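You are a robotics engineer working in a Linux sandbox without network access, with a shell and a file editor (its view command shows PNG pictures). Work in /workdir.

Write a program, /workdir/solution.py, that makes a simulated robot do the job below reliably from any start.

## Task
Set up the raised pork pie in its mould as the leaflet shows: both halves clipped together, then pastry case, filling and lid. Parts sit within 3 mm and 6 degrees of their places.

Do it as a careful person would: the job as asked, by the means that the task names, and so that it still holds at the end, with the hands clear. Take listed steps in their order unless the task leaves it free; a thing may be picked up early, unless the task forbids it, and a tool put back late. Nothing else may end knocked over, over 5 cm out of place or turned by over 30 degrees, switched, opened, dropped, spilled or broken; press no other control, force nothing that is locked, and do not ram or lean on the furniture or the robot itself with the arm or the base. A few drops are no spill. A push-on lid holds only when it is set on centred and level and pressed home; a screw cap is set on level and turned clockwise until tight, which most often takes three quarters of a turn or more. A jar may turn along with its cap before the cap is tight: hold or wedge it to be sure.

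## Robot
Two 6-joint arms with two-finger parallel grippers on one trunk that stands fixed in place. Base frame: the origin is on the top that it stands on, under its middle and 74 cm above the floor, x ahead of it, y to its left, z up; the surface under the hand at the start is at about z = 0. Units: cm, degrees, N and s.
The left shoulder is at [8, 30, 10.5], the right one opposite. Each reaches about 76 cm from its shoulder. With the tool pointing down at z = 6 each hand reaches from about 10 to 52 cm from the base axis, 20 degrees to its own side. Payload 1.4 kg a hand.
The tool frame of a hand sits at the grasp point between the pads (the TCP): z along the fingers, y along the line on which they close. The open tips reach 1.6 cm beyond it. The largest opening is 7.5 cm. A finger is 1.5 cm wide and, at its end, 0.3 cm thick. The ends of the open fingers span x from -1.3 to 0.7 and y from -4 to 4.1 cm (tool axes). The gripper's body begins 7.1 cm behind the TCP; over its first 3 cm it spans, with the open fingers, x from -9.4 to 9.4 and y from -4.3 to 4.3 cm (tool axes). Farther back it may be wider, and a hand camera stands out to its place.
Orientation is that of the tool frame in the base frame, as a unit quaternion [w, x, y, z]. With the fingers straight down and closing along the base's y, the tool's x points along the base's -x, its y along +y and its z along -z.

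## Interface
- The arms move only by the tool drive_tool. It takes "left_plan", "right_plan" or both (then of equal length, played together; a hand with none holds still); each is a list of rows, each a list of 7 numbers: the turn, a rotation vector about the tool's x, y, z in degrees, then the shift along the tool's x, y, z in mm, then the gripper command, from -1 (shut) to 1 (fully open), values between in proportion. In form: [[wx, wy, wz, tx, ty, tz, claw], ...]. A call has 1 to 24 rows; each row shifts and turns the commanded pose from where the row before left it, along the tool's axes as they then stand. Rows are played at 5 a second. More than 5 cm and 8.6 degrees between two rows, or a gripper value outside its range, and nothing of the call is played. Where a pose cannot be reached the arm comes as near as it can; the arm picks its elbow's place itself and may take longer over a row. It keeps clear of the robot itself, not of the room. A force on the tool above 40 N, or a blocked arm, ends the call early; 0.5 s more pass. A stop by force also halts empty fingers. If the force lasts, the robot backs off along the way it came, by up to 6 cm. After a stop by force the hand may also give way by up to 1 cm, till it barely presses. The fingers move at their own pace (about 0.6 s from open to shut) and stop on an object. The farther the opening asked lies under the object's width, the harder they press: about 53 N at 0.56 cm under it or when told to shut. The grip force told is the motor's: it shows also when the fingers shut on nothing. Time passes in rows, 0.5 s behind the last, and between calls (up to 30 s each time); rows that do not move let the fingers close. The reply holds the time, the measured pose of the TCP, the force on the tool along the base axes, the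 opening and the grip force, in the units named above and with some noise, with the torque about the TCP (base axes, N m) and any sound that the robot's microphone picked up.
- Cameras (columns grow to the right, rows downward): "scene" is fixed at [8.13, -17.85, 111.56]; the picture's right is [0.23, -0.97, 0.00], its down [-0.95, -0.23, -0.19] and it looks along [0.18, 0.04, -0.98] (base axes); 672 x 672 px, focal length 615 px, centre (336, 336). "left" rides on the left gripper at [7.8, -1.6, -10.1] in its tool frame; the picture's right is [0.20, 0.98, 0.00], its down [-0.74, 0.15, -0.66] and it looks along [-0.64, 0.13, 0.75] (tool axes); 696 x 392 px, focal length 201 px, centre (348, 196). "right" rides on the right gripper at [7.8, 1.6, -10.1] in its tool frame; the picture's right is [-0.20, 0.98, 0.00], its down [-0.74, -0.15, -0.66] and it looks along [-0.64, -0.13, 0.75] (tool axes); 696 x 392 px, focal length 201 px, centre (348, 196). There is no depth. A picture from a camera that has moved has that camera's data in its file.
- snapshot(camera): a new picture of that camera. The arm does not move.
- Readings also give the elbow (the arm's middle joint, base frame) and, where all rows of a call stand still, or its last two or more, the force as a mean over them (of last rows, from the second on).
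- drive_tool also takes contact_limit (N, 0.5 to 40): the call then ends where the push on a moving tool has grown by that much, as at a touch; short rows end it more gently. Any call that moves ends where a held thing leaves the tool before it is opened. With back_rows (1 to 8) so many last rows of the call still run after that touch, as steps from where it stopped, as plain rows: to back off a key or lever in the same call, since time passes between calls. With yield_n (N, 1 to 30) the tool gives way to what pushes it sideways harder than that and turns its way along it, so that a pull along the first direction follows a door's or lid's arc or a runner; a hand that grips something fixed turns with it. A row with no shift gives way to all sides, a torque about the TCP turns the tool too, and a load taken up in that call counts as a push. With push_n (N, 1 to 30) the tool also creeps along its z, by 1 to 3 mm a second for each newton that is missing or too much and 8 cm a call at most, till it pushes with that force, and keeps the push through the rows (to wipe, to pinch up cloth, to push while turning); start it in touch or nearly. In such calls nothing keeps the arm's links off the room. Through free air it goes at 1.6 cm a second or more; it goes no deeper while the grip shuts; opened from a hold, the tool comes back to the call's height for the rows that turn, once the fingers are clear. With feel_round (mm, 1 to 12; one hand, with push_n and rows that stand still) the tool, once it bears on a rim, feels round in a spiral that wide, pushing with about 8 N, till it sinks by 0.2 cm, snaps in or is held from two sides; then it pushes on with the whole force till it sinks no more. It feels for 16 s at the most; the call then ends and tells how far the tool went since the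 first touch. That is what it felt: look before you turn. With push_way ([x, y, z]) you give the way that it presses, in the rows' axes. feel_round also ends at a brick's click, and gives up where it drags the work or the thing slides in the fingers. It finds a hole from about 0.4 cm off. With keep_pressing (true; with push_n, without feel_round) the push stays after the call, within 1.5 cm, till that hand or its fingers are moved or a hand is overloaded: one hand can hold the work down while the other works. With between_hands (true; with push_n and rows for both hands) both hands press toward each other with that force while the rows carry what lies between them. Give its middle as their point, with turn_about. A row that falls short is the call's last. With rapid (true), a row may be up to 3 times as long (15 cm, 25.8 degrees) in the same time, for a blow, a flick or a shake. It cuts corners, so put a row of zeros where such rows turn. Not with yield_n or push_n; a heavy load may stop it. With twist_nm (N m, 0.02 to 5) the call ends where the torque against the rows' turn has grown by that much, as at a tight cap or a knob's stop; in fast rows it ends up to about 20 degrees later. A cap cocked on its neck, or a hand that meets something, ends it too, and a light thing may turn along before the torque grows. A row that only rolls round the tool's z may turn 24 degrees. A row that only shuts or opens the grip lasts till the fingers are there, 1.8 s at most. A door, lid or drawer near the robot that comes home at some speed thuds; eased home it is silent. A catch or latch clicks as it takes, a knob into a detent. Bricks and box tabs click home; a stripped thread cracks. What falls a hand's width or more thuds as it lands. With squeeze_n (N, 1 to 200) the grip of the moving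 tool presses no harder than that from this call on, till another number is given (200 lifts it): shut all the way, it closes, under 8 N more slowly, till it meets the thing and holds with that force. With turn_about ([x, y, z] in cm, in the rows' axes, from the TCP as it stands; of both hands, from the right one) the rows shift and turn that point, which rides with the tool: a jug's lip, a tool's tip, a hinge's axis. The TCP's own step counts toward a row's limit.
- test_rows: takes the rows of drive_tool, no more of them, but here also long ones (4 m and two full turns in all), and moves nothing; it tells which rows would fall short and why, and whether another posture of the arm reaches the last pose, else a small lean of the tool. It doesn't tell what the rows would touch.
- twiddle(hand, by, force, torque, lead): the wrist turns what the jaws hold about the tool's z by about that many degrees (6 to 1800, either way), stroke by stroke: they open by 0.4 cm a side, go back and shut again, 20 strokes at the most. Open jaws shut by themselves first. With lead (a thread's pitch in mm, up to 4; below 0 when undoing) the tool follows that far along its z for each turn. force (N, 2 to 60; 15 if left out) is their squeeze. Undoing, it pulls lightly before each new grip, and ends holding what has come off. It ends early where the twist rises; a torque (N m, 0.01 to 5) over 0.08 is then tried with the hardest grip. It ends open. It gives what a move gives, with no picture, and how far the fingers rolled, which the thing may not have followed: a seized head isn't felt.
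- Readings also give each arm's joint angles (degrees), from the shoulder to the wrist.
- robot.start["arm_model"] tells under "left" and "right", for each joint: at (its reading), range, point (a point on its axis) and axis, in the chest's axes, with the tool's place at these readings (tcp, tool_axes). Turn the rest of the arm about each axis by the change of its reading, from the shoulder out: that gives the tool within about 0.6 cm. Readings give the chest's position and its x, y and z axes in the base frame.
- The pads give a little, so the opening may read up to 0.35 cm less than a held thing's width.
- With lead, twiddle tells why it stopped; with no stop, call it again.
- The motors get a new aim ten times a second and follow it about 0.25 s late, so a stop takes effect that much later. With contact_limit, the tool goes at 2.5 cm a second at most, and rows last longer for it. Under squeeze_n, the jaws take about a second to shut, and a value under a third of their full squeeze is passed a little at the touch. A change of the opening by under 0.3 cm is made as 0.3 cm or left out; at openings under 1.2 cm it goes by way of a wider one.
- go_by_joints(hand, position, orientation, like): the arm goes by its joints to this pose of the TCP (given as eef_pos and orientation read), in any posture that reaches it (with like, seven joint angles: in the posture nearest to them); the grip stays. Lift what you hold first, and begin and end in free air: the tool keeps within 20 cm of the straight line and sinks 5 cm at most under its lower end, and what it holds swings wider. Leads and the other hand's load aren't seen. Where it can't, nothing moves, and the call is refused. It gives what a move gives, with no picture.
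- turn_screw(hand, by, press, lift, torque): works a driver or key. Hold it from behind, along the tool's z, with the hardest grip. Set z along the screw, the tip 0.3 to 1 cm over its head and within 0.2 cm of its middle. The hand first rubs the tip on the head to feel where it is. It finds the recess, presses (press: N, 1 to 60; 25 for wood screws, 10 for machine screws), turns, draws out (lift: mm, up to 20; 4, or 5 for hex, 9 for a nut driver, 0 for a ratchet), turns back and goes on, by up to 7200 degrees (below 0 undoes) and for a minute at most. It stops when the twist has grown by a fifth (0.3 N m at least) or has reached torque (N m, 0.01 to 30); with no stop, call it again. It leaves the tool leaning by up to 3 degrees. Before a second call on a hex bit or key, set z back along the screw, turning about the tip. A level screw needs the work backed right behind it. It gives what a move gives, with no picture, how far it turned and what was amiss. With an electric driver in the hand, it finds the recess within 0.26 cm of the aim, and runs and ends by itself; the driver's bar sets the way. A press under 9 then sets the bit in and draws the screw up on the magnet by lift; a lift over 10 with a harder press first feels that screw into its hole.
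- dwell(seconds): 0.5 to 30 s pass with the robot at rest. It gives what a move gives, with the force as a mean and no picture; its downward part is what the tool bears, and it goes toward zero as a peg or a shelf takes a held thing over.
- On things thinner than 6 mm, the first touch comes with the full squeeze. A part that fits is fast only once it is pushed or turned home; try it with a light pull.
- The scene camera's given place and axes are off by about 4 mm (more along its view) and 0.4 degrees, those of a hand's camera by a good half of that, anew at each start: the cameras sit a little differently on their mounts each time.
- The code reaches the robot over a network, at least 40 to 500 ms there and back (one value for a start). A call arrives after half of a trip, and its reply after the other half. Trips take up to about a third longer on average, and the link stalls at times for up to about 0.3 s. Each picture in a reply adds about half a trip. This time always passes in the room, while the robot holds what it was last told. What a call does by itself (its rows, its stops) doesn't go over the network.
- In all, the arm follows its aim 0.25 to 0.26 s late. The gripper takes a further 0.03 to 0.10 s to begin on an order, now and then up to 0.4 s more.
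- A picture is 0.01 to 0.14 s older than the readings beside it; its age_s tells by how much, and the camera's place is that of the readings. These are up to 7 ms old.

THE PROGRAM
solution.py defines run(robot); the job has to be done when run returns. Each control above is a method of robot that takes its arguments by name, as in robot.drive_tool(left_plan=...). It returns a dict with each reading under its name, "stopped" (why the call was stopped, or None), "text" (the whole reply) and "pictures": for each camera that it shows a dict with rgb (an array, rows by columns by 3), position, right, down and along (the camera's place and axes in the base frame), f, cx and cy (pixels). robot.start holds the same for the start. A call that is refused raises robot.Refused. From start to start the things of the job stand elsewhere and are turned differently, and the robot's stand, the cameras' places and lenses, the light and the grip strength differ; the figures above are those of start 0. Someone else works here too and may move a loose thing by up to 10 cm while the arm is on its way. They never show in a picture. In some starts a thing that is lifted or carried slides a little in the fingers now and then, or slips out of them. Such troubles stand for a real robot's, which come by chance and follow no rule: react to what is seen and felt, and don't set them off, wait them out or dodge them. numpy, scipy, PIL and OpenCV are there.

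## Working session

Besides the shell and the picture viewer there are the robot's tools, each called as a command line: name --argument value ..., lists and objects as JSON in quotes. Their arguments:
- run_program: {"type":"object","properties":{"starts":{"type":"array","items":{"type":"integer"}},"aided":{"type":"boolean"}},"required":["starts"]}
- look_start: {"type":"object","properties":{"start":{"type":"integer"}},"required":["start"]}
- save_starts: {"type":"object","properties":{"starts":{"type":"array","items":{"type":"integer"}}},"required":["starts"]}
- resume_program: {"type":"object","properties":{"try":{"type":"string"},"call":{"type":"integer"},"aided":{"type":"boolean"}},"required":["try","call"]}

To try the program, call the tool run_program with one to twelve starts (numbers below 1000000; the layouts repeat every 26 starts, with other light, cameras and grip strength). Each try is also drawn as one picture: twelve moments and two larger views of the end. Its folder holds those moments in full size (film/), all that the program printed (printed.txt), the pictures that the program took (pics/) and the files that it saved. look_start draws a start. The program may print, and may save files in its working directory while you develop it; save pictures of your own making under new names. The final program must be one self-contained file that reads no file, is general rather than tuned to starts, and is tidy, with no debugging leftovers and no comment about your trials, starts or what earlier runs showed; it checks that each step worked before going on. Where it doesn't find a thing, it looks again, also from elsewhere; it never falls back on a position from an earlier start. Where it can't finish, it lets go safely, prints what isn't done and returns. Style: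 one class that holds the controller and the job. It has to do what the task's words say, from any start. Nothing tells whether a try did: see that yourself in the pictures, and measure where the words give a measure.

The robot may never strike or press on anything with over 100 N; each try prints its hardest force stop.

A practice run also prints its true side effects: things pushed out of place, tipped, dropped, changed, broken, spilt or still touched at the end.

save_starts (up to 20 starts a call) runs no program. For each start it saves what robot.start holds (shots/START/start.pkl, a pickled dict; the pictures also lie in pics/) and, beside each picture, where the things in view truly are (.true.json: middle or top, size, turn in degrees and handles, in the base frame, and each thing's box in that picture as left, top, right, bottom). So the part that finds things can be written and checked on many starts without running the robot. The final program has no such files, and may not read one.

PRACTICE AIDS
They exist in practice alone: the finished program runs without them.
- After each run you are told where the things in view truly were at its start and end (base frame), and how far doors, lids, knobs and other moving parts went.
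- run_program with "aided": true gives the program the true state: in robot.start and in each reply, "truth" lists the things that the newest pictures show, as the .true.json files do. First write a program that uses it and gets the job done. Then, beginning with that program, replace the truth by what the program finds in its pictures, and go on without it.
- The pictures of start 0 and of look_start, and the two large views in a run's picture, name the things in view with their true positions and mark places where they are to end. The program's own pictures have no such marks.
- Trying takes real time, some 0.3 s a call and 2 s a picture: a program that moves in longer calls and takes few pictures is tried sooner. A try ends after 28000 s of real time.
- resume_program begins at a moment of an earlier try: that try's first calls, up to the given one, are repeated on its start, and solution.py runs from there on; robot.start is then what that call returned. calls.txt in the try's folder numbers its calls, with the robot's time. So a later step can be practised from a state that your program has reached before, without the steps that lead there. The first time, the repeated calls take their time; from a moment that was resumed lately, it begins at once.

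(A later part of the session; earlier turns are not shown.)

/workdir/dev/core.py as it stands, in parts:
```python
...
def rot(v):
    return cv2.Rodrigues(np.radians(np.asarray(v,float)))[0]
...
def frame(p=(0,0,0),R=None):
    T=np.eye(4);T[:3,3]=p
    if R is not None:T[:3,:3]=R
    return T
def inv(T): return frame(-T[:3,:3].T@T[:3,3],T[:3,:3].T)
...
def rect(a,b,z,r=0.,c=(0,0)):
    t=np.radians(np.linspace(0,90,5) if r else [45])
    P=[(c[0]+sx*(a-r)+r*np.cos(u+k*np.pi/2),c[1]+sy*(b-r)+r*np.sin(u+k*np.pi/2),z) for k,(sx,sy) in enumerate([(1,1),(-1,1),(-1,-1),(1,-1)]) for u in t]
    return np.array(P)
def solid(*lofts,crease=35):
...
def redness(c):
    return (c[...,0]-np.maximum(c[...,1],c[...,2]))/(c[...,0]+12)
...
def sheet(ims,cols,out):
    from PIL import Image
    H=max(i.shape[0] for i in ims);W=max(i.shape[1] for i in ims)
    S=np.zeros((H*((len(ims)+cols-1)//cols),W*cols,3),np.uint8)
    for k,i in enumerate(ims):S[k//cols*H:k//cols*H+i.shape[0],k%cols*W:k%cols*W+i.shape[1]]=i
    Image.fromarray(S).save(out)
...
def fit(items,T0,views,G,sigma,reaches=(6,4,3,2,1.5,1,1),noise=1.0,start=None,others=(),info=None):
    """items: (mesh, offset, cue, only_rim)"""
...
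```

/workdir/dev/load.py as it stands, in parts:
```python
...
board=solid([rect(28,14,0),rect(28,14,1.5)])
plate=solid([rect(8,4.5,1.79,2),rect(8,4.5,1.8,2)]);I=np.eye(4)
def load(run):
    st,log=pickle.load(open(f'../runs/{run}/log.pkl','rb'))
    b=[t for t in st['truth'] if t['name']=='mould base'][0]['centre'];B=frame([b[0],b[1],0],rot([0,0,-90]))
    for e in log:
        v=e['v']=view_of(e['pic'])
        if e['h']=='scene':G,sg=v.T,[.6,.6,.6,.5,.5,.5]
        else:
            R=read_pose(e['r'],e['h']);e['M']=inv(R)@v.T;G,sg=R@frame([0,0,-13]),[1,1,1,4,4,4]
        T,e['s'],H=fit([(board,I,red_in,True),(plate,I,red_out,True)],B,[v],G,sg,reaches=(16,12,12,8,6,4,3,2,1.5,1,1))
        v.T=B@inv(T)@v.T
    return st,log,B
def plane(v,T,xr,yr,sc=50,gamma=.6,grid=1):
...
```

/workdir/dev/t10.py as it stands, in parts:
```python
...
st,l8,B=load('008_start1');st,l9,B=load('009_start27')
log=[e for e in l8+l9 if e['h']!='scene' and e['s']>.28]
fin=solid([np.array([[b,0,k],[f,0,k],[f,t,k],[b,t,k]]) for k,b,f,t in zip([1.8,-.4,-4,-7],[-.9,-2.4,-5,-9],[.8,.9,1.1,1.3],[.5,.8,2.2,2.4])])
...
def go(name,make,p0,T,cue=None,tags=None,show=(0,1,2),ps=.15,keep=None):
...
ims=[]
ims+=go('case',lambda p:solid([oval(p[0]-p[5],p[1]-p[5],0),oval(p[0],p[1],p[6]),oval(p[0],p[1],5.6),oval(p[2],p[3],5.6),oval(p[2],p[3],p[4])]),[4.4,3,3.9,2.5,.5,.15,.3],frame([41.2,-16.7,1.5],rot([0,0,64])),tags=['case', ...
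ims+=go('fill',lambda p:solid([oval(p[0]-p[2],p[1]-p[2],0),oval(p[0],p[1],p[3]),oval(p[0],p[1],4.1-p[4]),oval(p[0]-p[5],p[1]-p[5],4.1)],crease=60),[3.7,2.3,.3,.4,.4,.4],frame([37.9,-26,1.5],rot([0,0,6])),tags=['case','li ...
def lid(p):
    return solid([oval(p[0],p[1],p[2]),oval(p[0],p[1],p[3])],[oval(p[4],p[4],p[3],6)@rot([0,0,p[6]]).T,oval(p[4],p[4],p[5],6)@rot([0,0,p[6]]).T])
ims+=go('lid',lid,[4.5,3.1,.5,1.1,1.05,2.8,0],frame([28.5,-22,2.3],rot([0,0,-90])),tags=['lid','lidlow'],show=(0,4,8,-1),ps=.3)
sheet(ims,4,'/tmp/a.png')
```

```bash
cd /workdir/dev; cat >> core.py <<'E'
def board_edge(a,b):
    darker=np.clip((.85-b[...,0]/(a[...,0]+1))*8,0,1)
    return np.clip((redness(a)-.2)*8,0,1)*np.maximum(np.clip((.25-redness(b))*8,0,1),darker)
E
python3 - <<'E'
s=open('load.py').read()
s=s.replace("rect(8,4.5,1.79,2),rect(8,4.5,1.8,2)])","rect(8,4.5,1.89,2),rect(8,4.5,1.9,2)]);top=solid([rect(28,14,1.49),rect(28,14,1.5)])")
s=s.replace("reaches=(16,12,12,8,6,4,3,2,1.5,1,1))\n","reaches=(16,12,12,8,6,4,3))\n        T,e['s'],e['H']=fit([(top,I,board_edge,True),(plate,I,red_out,True)],B,[v],G,sg,reaches=(2,1.5,1,1),start=T)\n")
open('load.py','w').write(s)
s=open('t10.py').read()
s=s.replace("e['s']>.28]","e['s']>.28 and np.sqrt(np.diag(np.linalg.inv(e['H']))[3:]).max()<.25]")
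s=s.replace("[4.4,3,3.9,2.5,.5,.15,.3]","[4.4,3,4.0,2.6,.5,.15,.3]")
s=s.replace("ims+=go('case'","go('case'").replace("ims+=go('fill'","go('fill'").replace("ims+=go('lid'","go('lid'")
s=s.replace("sheet(ims,4","""def half(p):
    a,b,t,tf,h=p[:5];u=np.radians(np.linspace(0,180,21))[1:-1]
    inner=[(6.6,0),(a,0)]+[(a*np.cos(k),b*np.sin(k)) for k in u]+[(-a,0),(-6.6,0)]
    outer=[(6.6,tf),(a+t,tf)]+[((a+t)*np.cos(k),(b+t)*np.sin(k)) for k in u]+[(-a-t,tf),(-6.6,tf)]
    return solid([np.array([[*i,0],[*o,0],[*o,h],[*i,h]]) for i,o in zip(inner,outer)])
ims+=go('half',half,[4.5,3.1,.2,.2,5.2],frame([40.5,.3,1.5],rot([0,0,128]))@frame([0,-1.65,0]),tags=['half','case','gripper'],show=(0,3,5,-1))
def clip(p):
    a,b,h,s,d,cap=p[:6]
    return solid([np.array([[-a,b,z],[a,b,z],[a,s,z],[-a,s,z]]) for z in (0,h-cap)],[np.array([[-a,-b,z],[a,-b,z],[a,-s,z],[-a,-s,z]]) for z in (0,h-cap)],[rect(a,b,h-cap),rect(a,b,h)],[np.array([[d,-s,z],[a,-s,z],[a,s,z],[d,s,z]]) for z in (0,h-cap)])
ims+=go('clip',clip,[.8,.6,5.6,.3,.5,.4],frame([19.5,-15,1.5],rot([0,0,-90])),tags=['clip','lid'],show=(0,1,2,3),ps=.1)
sheet(ims,4""")
open('t10.py','w').write(s)
E
python3 t10.py
```

```text
median 0.363 1583
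case 5 [4.33 3.   4.01 2.59 0.5  0.06 0.31] [[ 0.05 -0.03  0.05  0.    0.03  0.26]]
median 0.205 808
fill 8 [3.67 2.26 0.44 0.56 0.35 0.32] [[ 0.   -0.02  0.    0.   -0.    0.17]]
median 0.42 2039
lid 9 [4.51 3.11 0.78 1.28 0.99 2.76 0.05] [[ 0.02 -0.05  0.   -0.    0.01 -0.12]]
median 0.314 999
half 4 [4.56 3.13 0.23 0.19 5.29] [[-0.06  0.    0.02 -0.03 -0.04  0.47]]
median 0.321 1815
clip 7 [0.78 0.57 5.69 0.58 0.5  0.4 ] [[ 0.03 -0.02  0.   -0.   -0.01 -0.89]]
```

View /tmp/a.png

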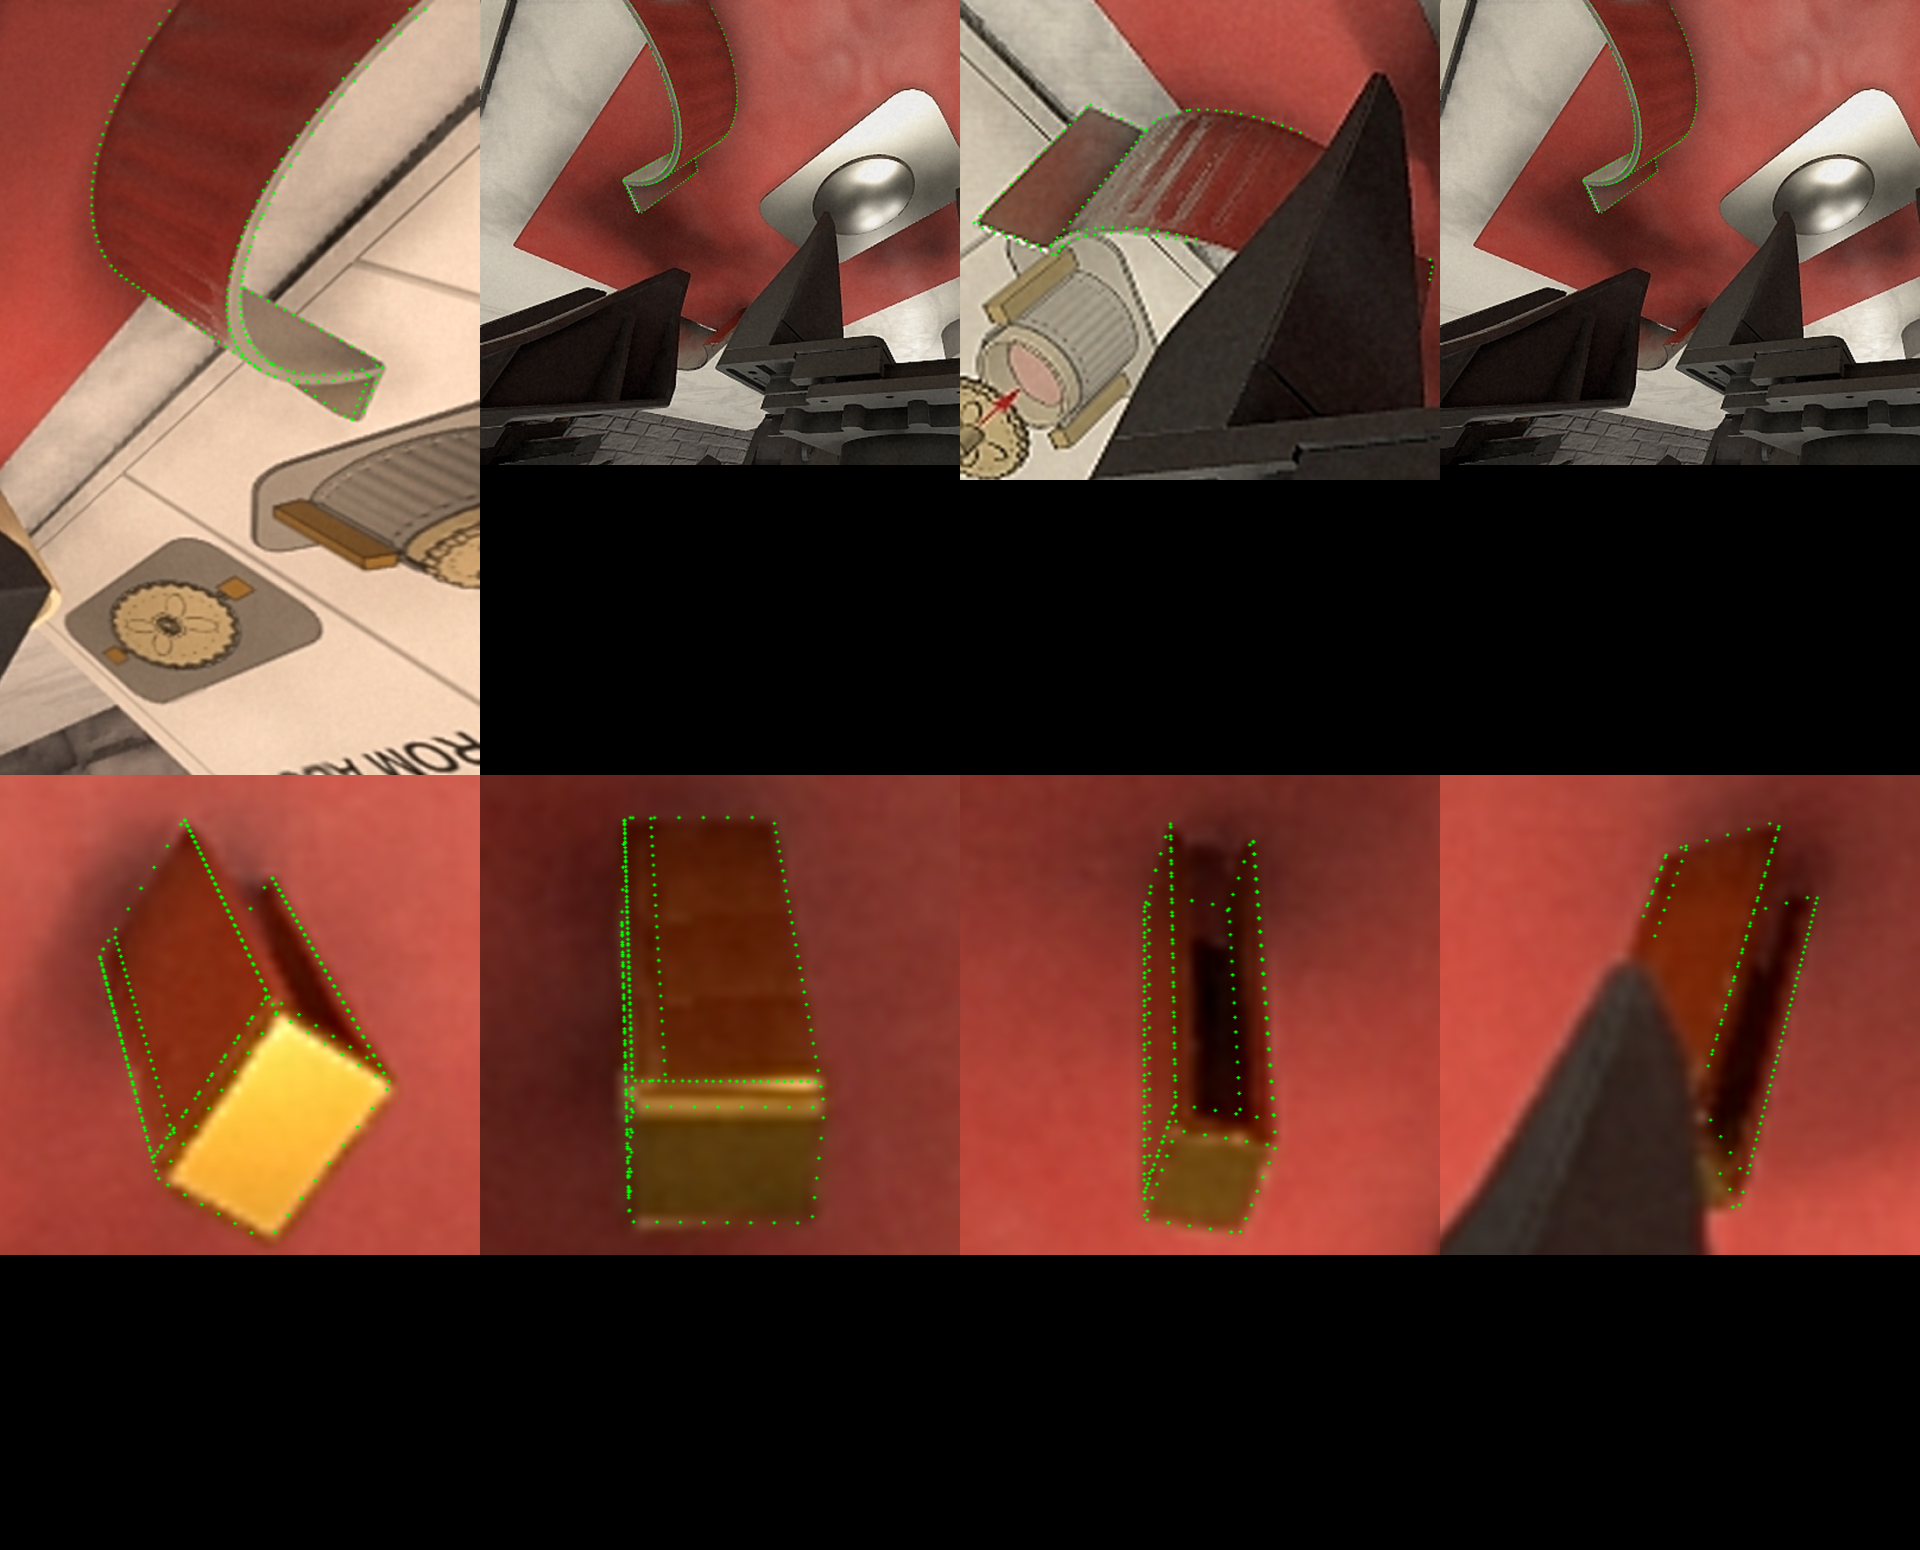

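```bash
cd /workdir/dev
cat > t12.py <<'E'
from load import *
st,log,B=load('009_start27')
ims=[]
c=np.array([57.8,-1.2,0]);T=frame(c,rot([0,0,-88]))@frame([0,-9.65,0],rot([70,0,0]))@np.diag([1,-1,-1,1.])
for i in (11,12):
    ims.append(plane(log[i]['v'],T,(-1,22),(-13,0),80,1,grid=100))
sheet(ims,1,'/tmp/a.png')
E
python3 t12.py
```

```text
(no output)
```

View /tmp/a.png

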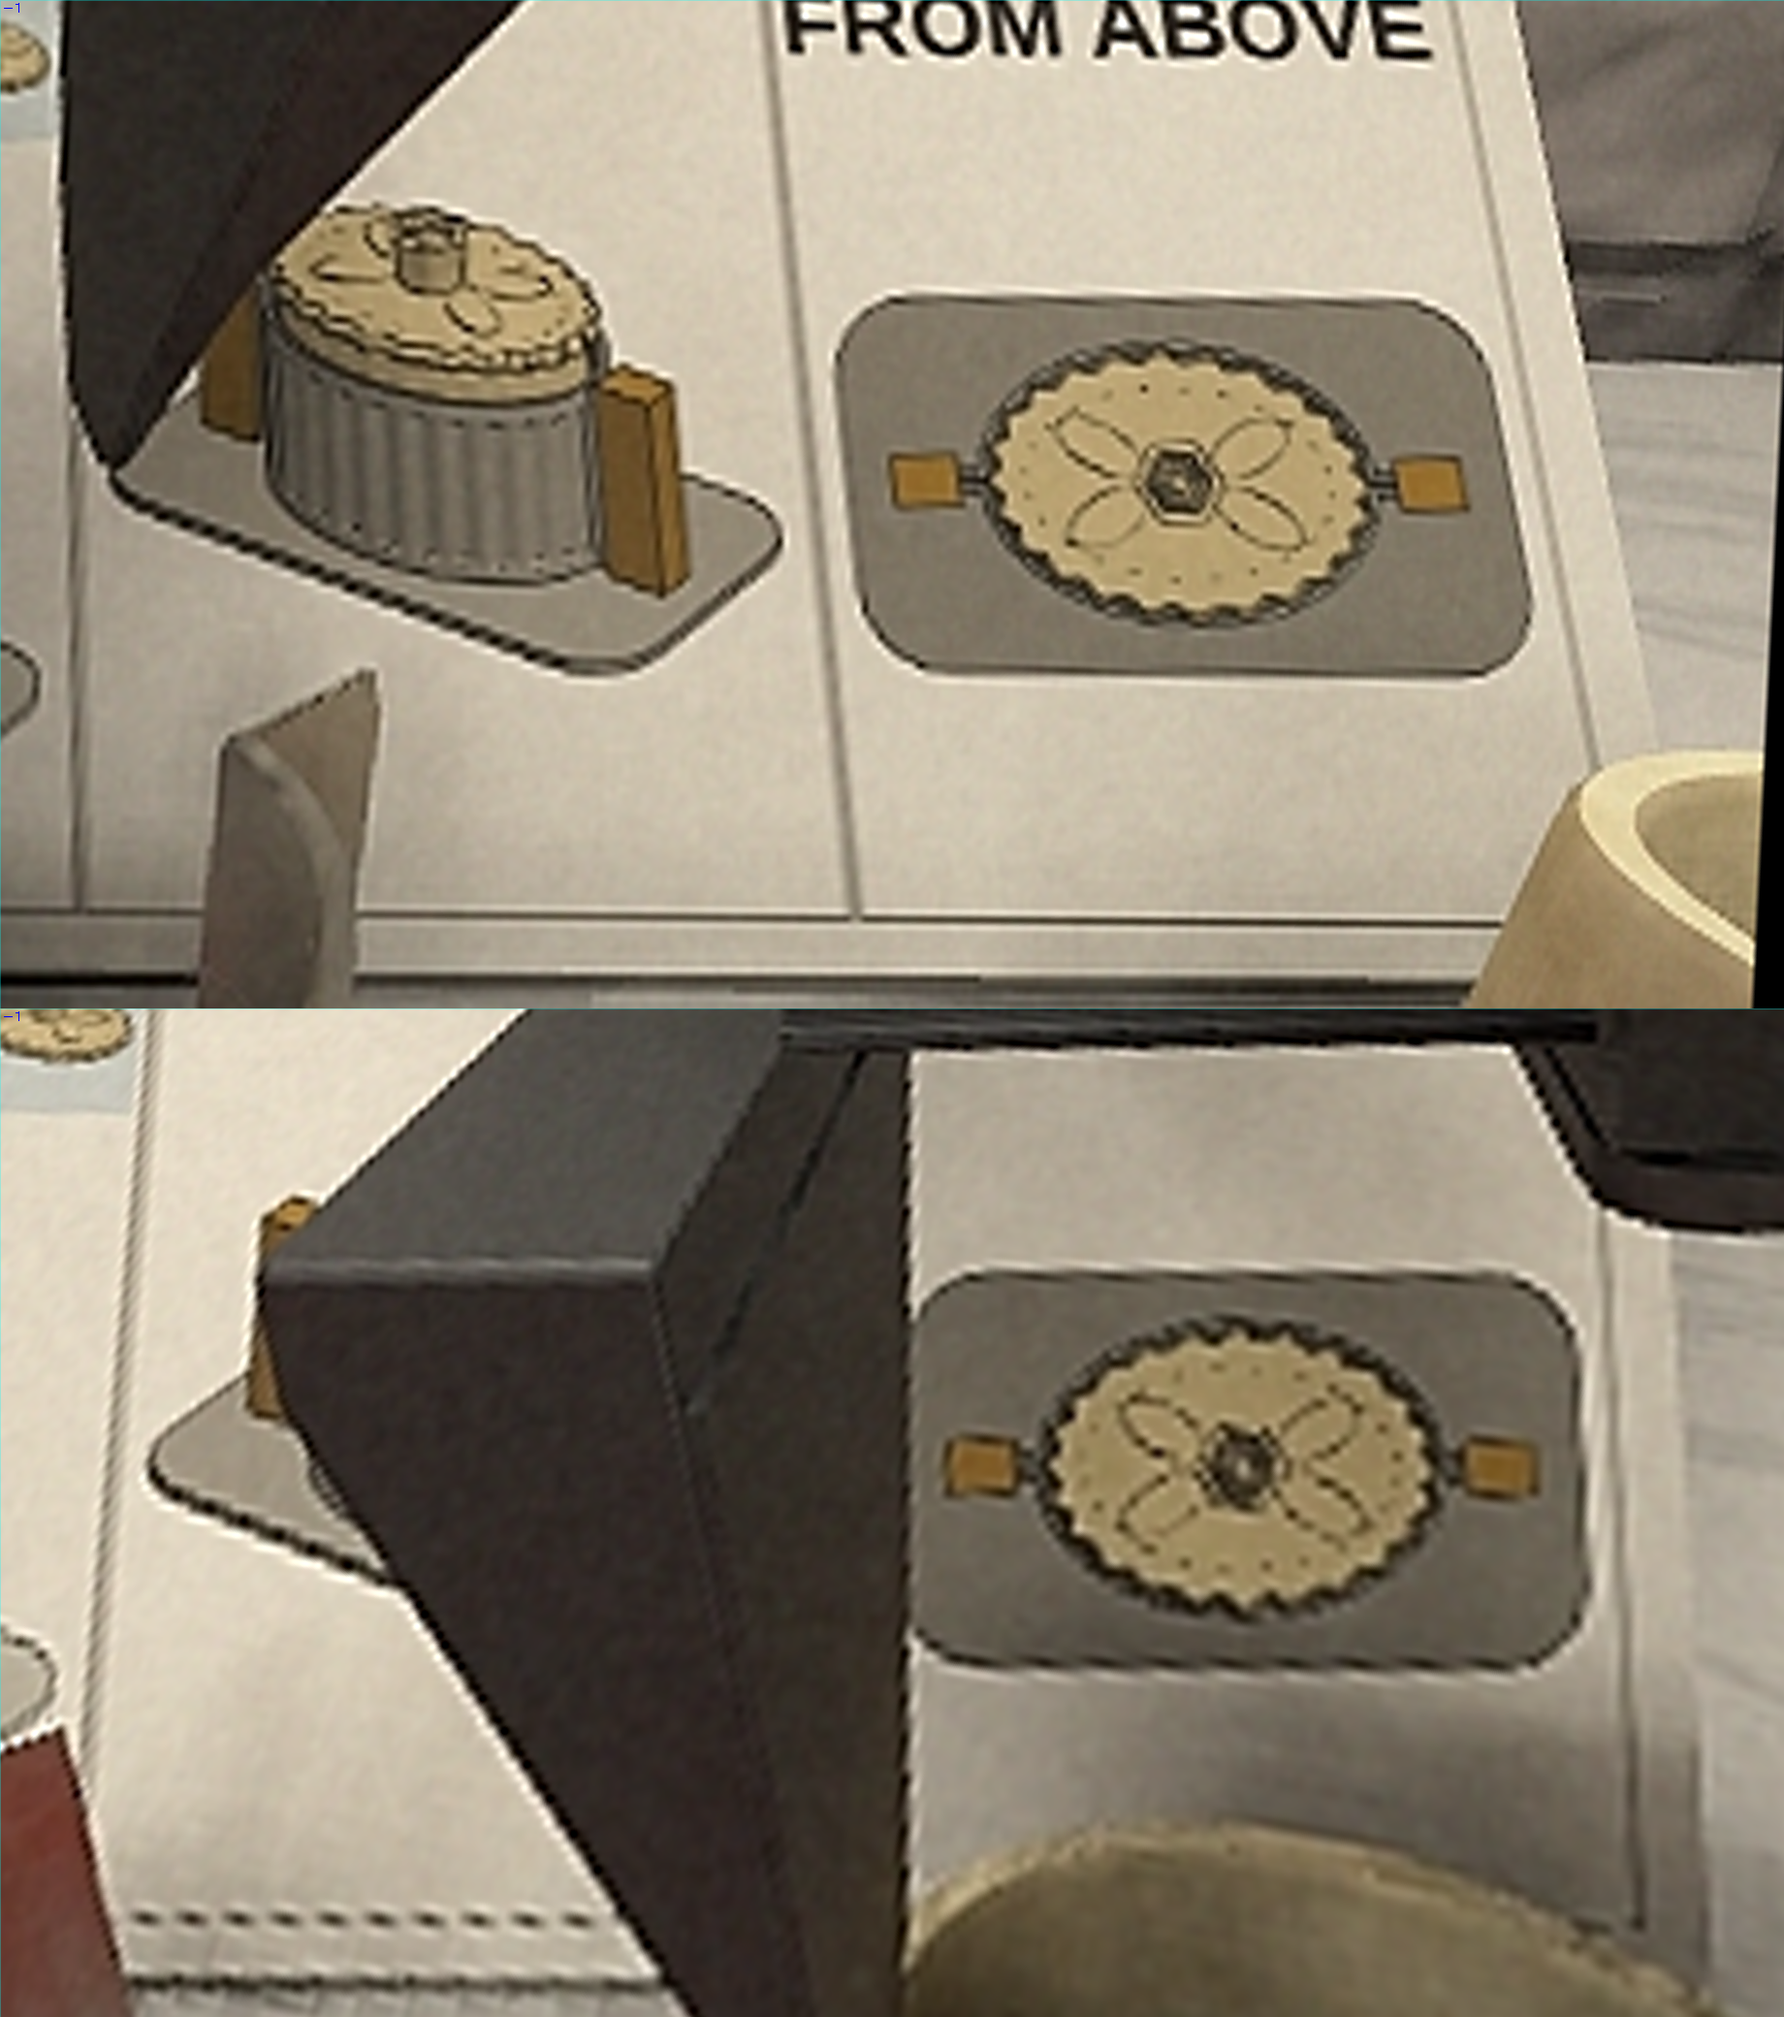

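```bash
cd /workdir; ls -la . dev tools runs
```

```text
.:
total 40
drwxr-xr-x  8 agent agent 4096 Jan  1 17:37 .
drwxr-xr-x 22 root  root  4096 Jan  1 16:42 ..
drwxr-xr-x  3 agent agent 4096 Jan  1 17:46 dev
drwxr-xr-x  2 agent agent 4096 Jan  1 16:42 pics
drwxr-xr-x 11 agent agent 4096 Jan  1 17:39 runs
drwxr-xr-x 42 agent agent 4096 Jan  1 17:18 shots
-rw-r--r--  1 agent agent  890 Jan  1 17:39 solution.py
drwxr-xr-x  3 agent agent 4096 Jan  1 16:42 start0
drwxr-xr-x  2 agent agent 4096 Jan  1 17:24 tools

dev:
total 80
drwxr-xr-x 3 agent agent 4096 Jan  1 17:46 .
drwxr-xr-x 8 agent agent 4096 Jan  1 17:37 ..
drwxr-xr-x 2 agent agent 4096 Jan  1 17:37 __pycache__
-rw-r--r-- 1 agent agent 8725 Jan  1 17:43 core.py
-rw-r--r-- 1 agent agent 1295 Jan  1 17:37 exp.py
-rw-r--r-- 1 agent agent 3229 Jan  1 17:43 load.py
-rw-r--r-- 1 agent agent  426 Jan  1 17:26 t1.py
-rw-r--r-- 1 agent agent 3146 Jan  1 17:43 t10.py
-rw-r--r-- 1 agent agent 1945 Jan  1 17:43 t11.py
-rw-r--r-- 1 agent agent  273 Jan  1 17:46 t12.py
-rw-r--r-- 1 agent agent 1055 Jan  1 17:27 t2.py
-rw-r--r-- 1 agent agent  828 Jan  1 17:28 t3.py
-rw-r--r-- 1 agent agent 1253 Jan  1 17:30 t4.py
-rw-r--r-- 1 agent agent  398 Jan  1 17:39 t5.py
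-rw-r--r-- 1 agent agent  529 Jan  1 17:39 t6.py
-rw-r--r-- 1 agent agent  591 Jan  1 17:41 t7.py
-rw-r--r-- 1 agent agent  410 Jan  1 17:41 t8.py
-rw-r--r-- 1 agent agent 1570 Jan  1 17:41 t9.py

runs:
total 44
drwxr-xr-x 11 agent agent 4096 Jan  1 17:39 .
drwxr-xr-x  8 agent agent 4096 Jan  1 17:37 ..
drwxr-xr-x  3 agent agent 4096 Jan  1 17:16 002_start1
drwxr-xr-x  4 agent agent 4096 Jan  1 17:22 004_start0
drwxr-xr-x  4 agent agent 4096 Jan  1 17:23 005_start0
drwxr-xr-x  4 agent agent 4096 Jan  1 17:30 006_start1
drwxr-xr-x  4 agent agent 4096 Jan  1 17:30 006_start4
drwxr-xr-x  4 agent agent 4096 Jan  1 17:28 006_start6
drwxr-xr-x  4 agent agent 4096 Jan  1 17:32 007_start1
drwxr-xr-x  4 agent agent 4096 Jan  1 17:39 008_start1
drwxr-xr-x  4 agent agent 4096 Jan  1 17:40 009_start27

tools:
total 20
drwxr-xr-x 2 agent agent 4096 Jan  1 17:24 .
drwxr-xr-x 8 agent agent 4096 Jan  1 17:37 ..
-rw-r--r-- 1 agent agent  592 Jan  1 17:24 crop.py
-rw-r--r-- 1 agent agent  537 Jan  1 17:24 mont.py
-rw-r--r-- 1 agent agent  875 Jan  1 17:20 sheet.py
```

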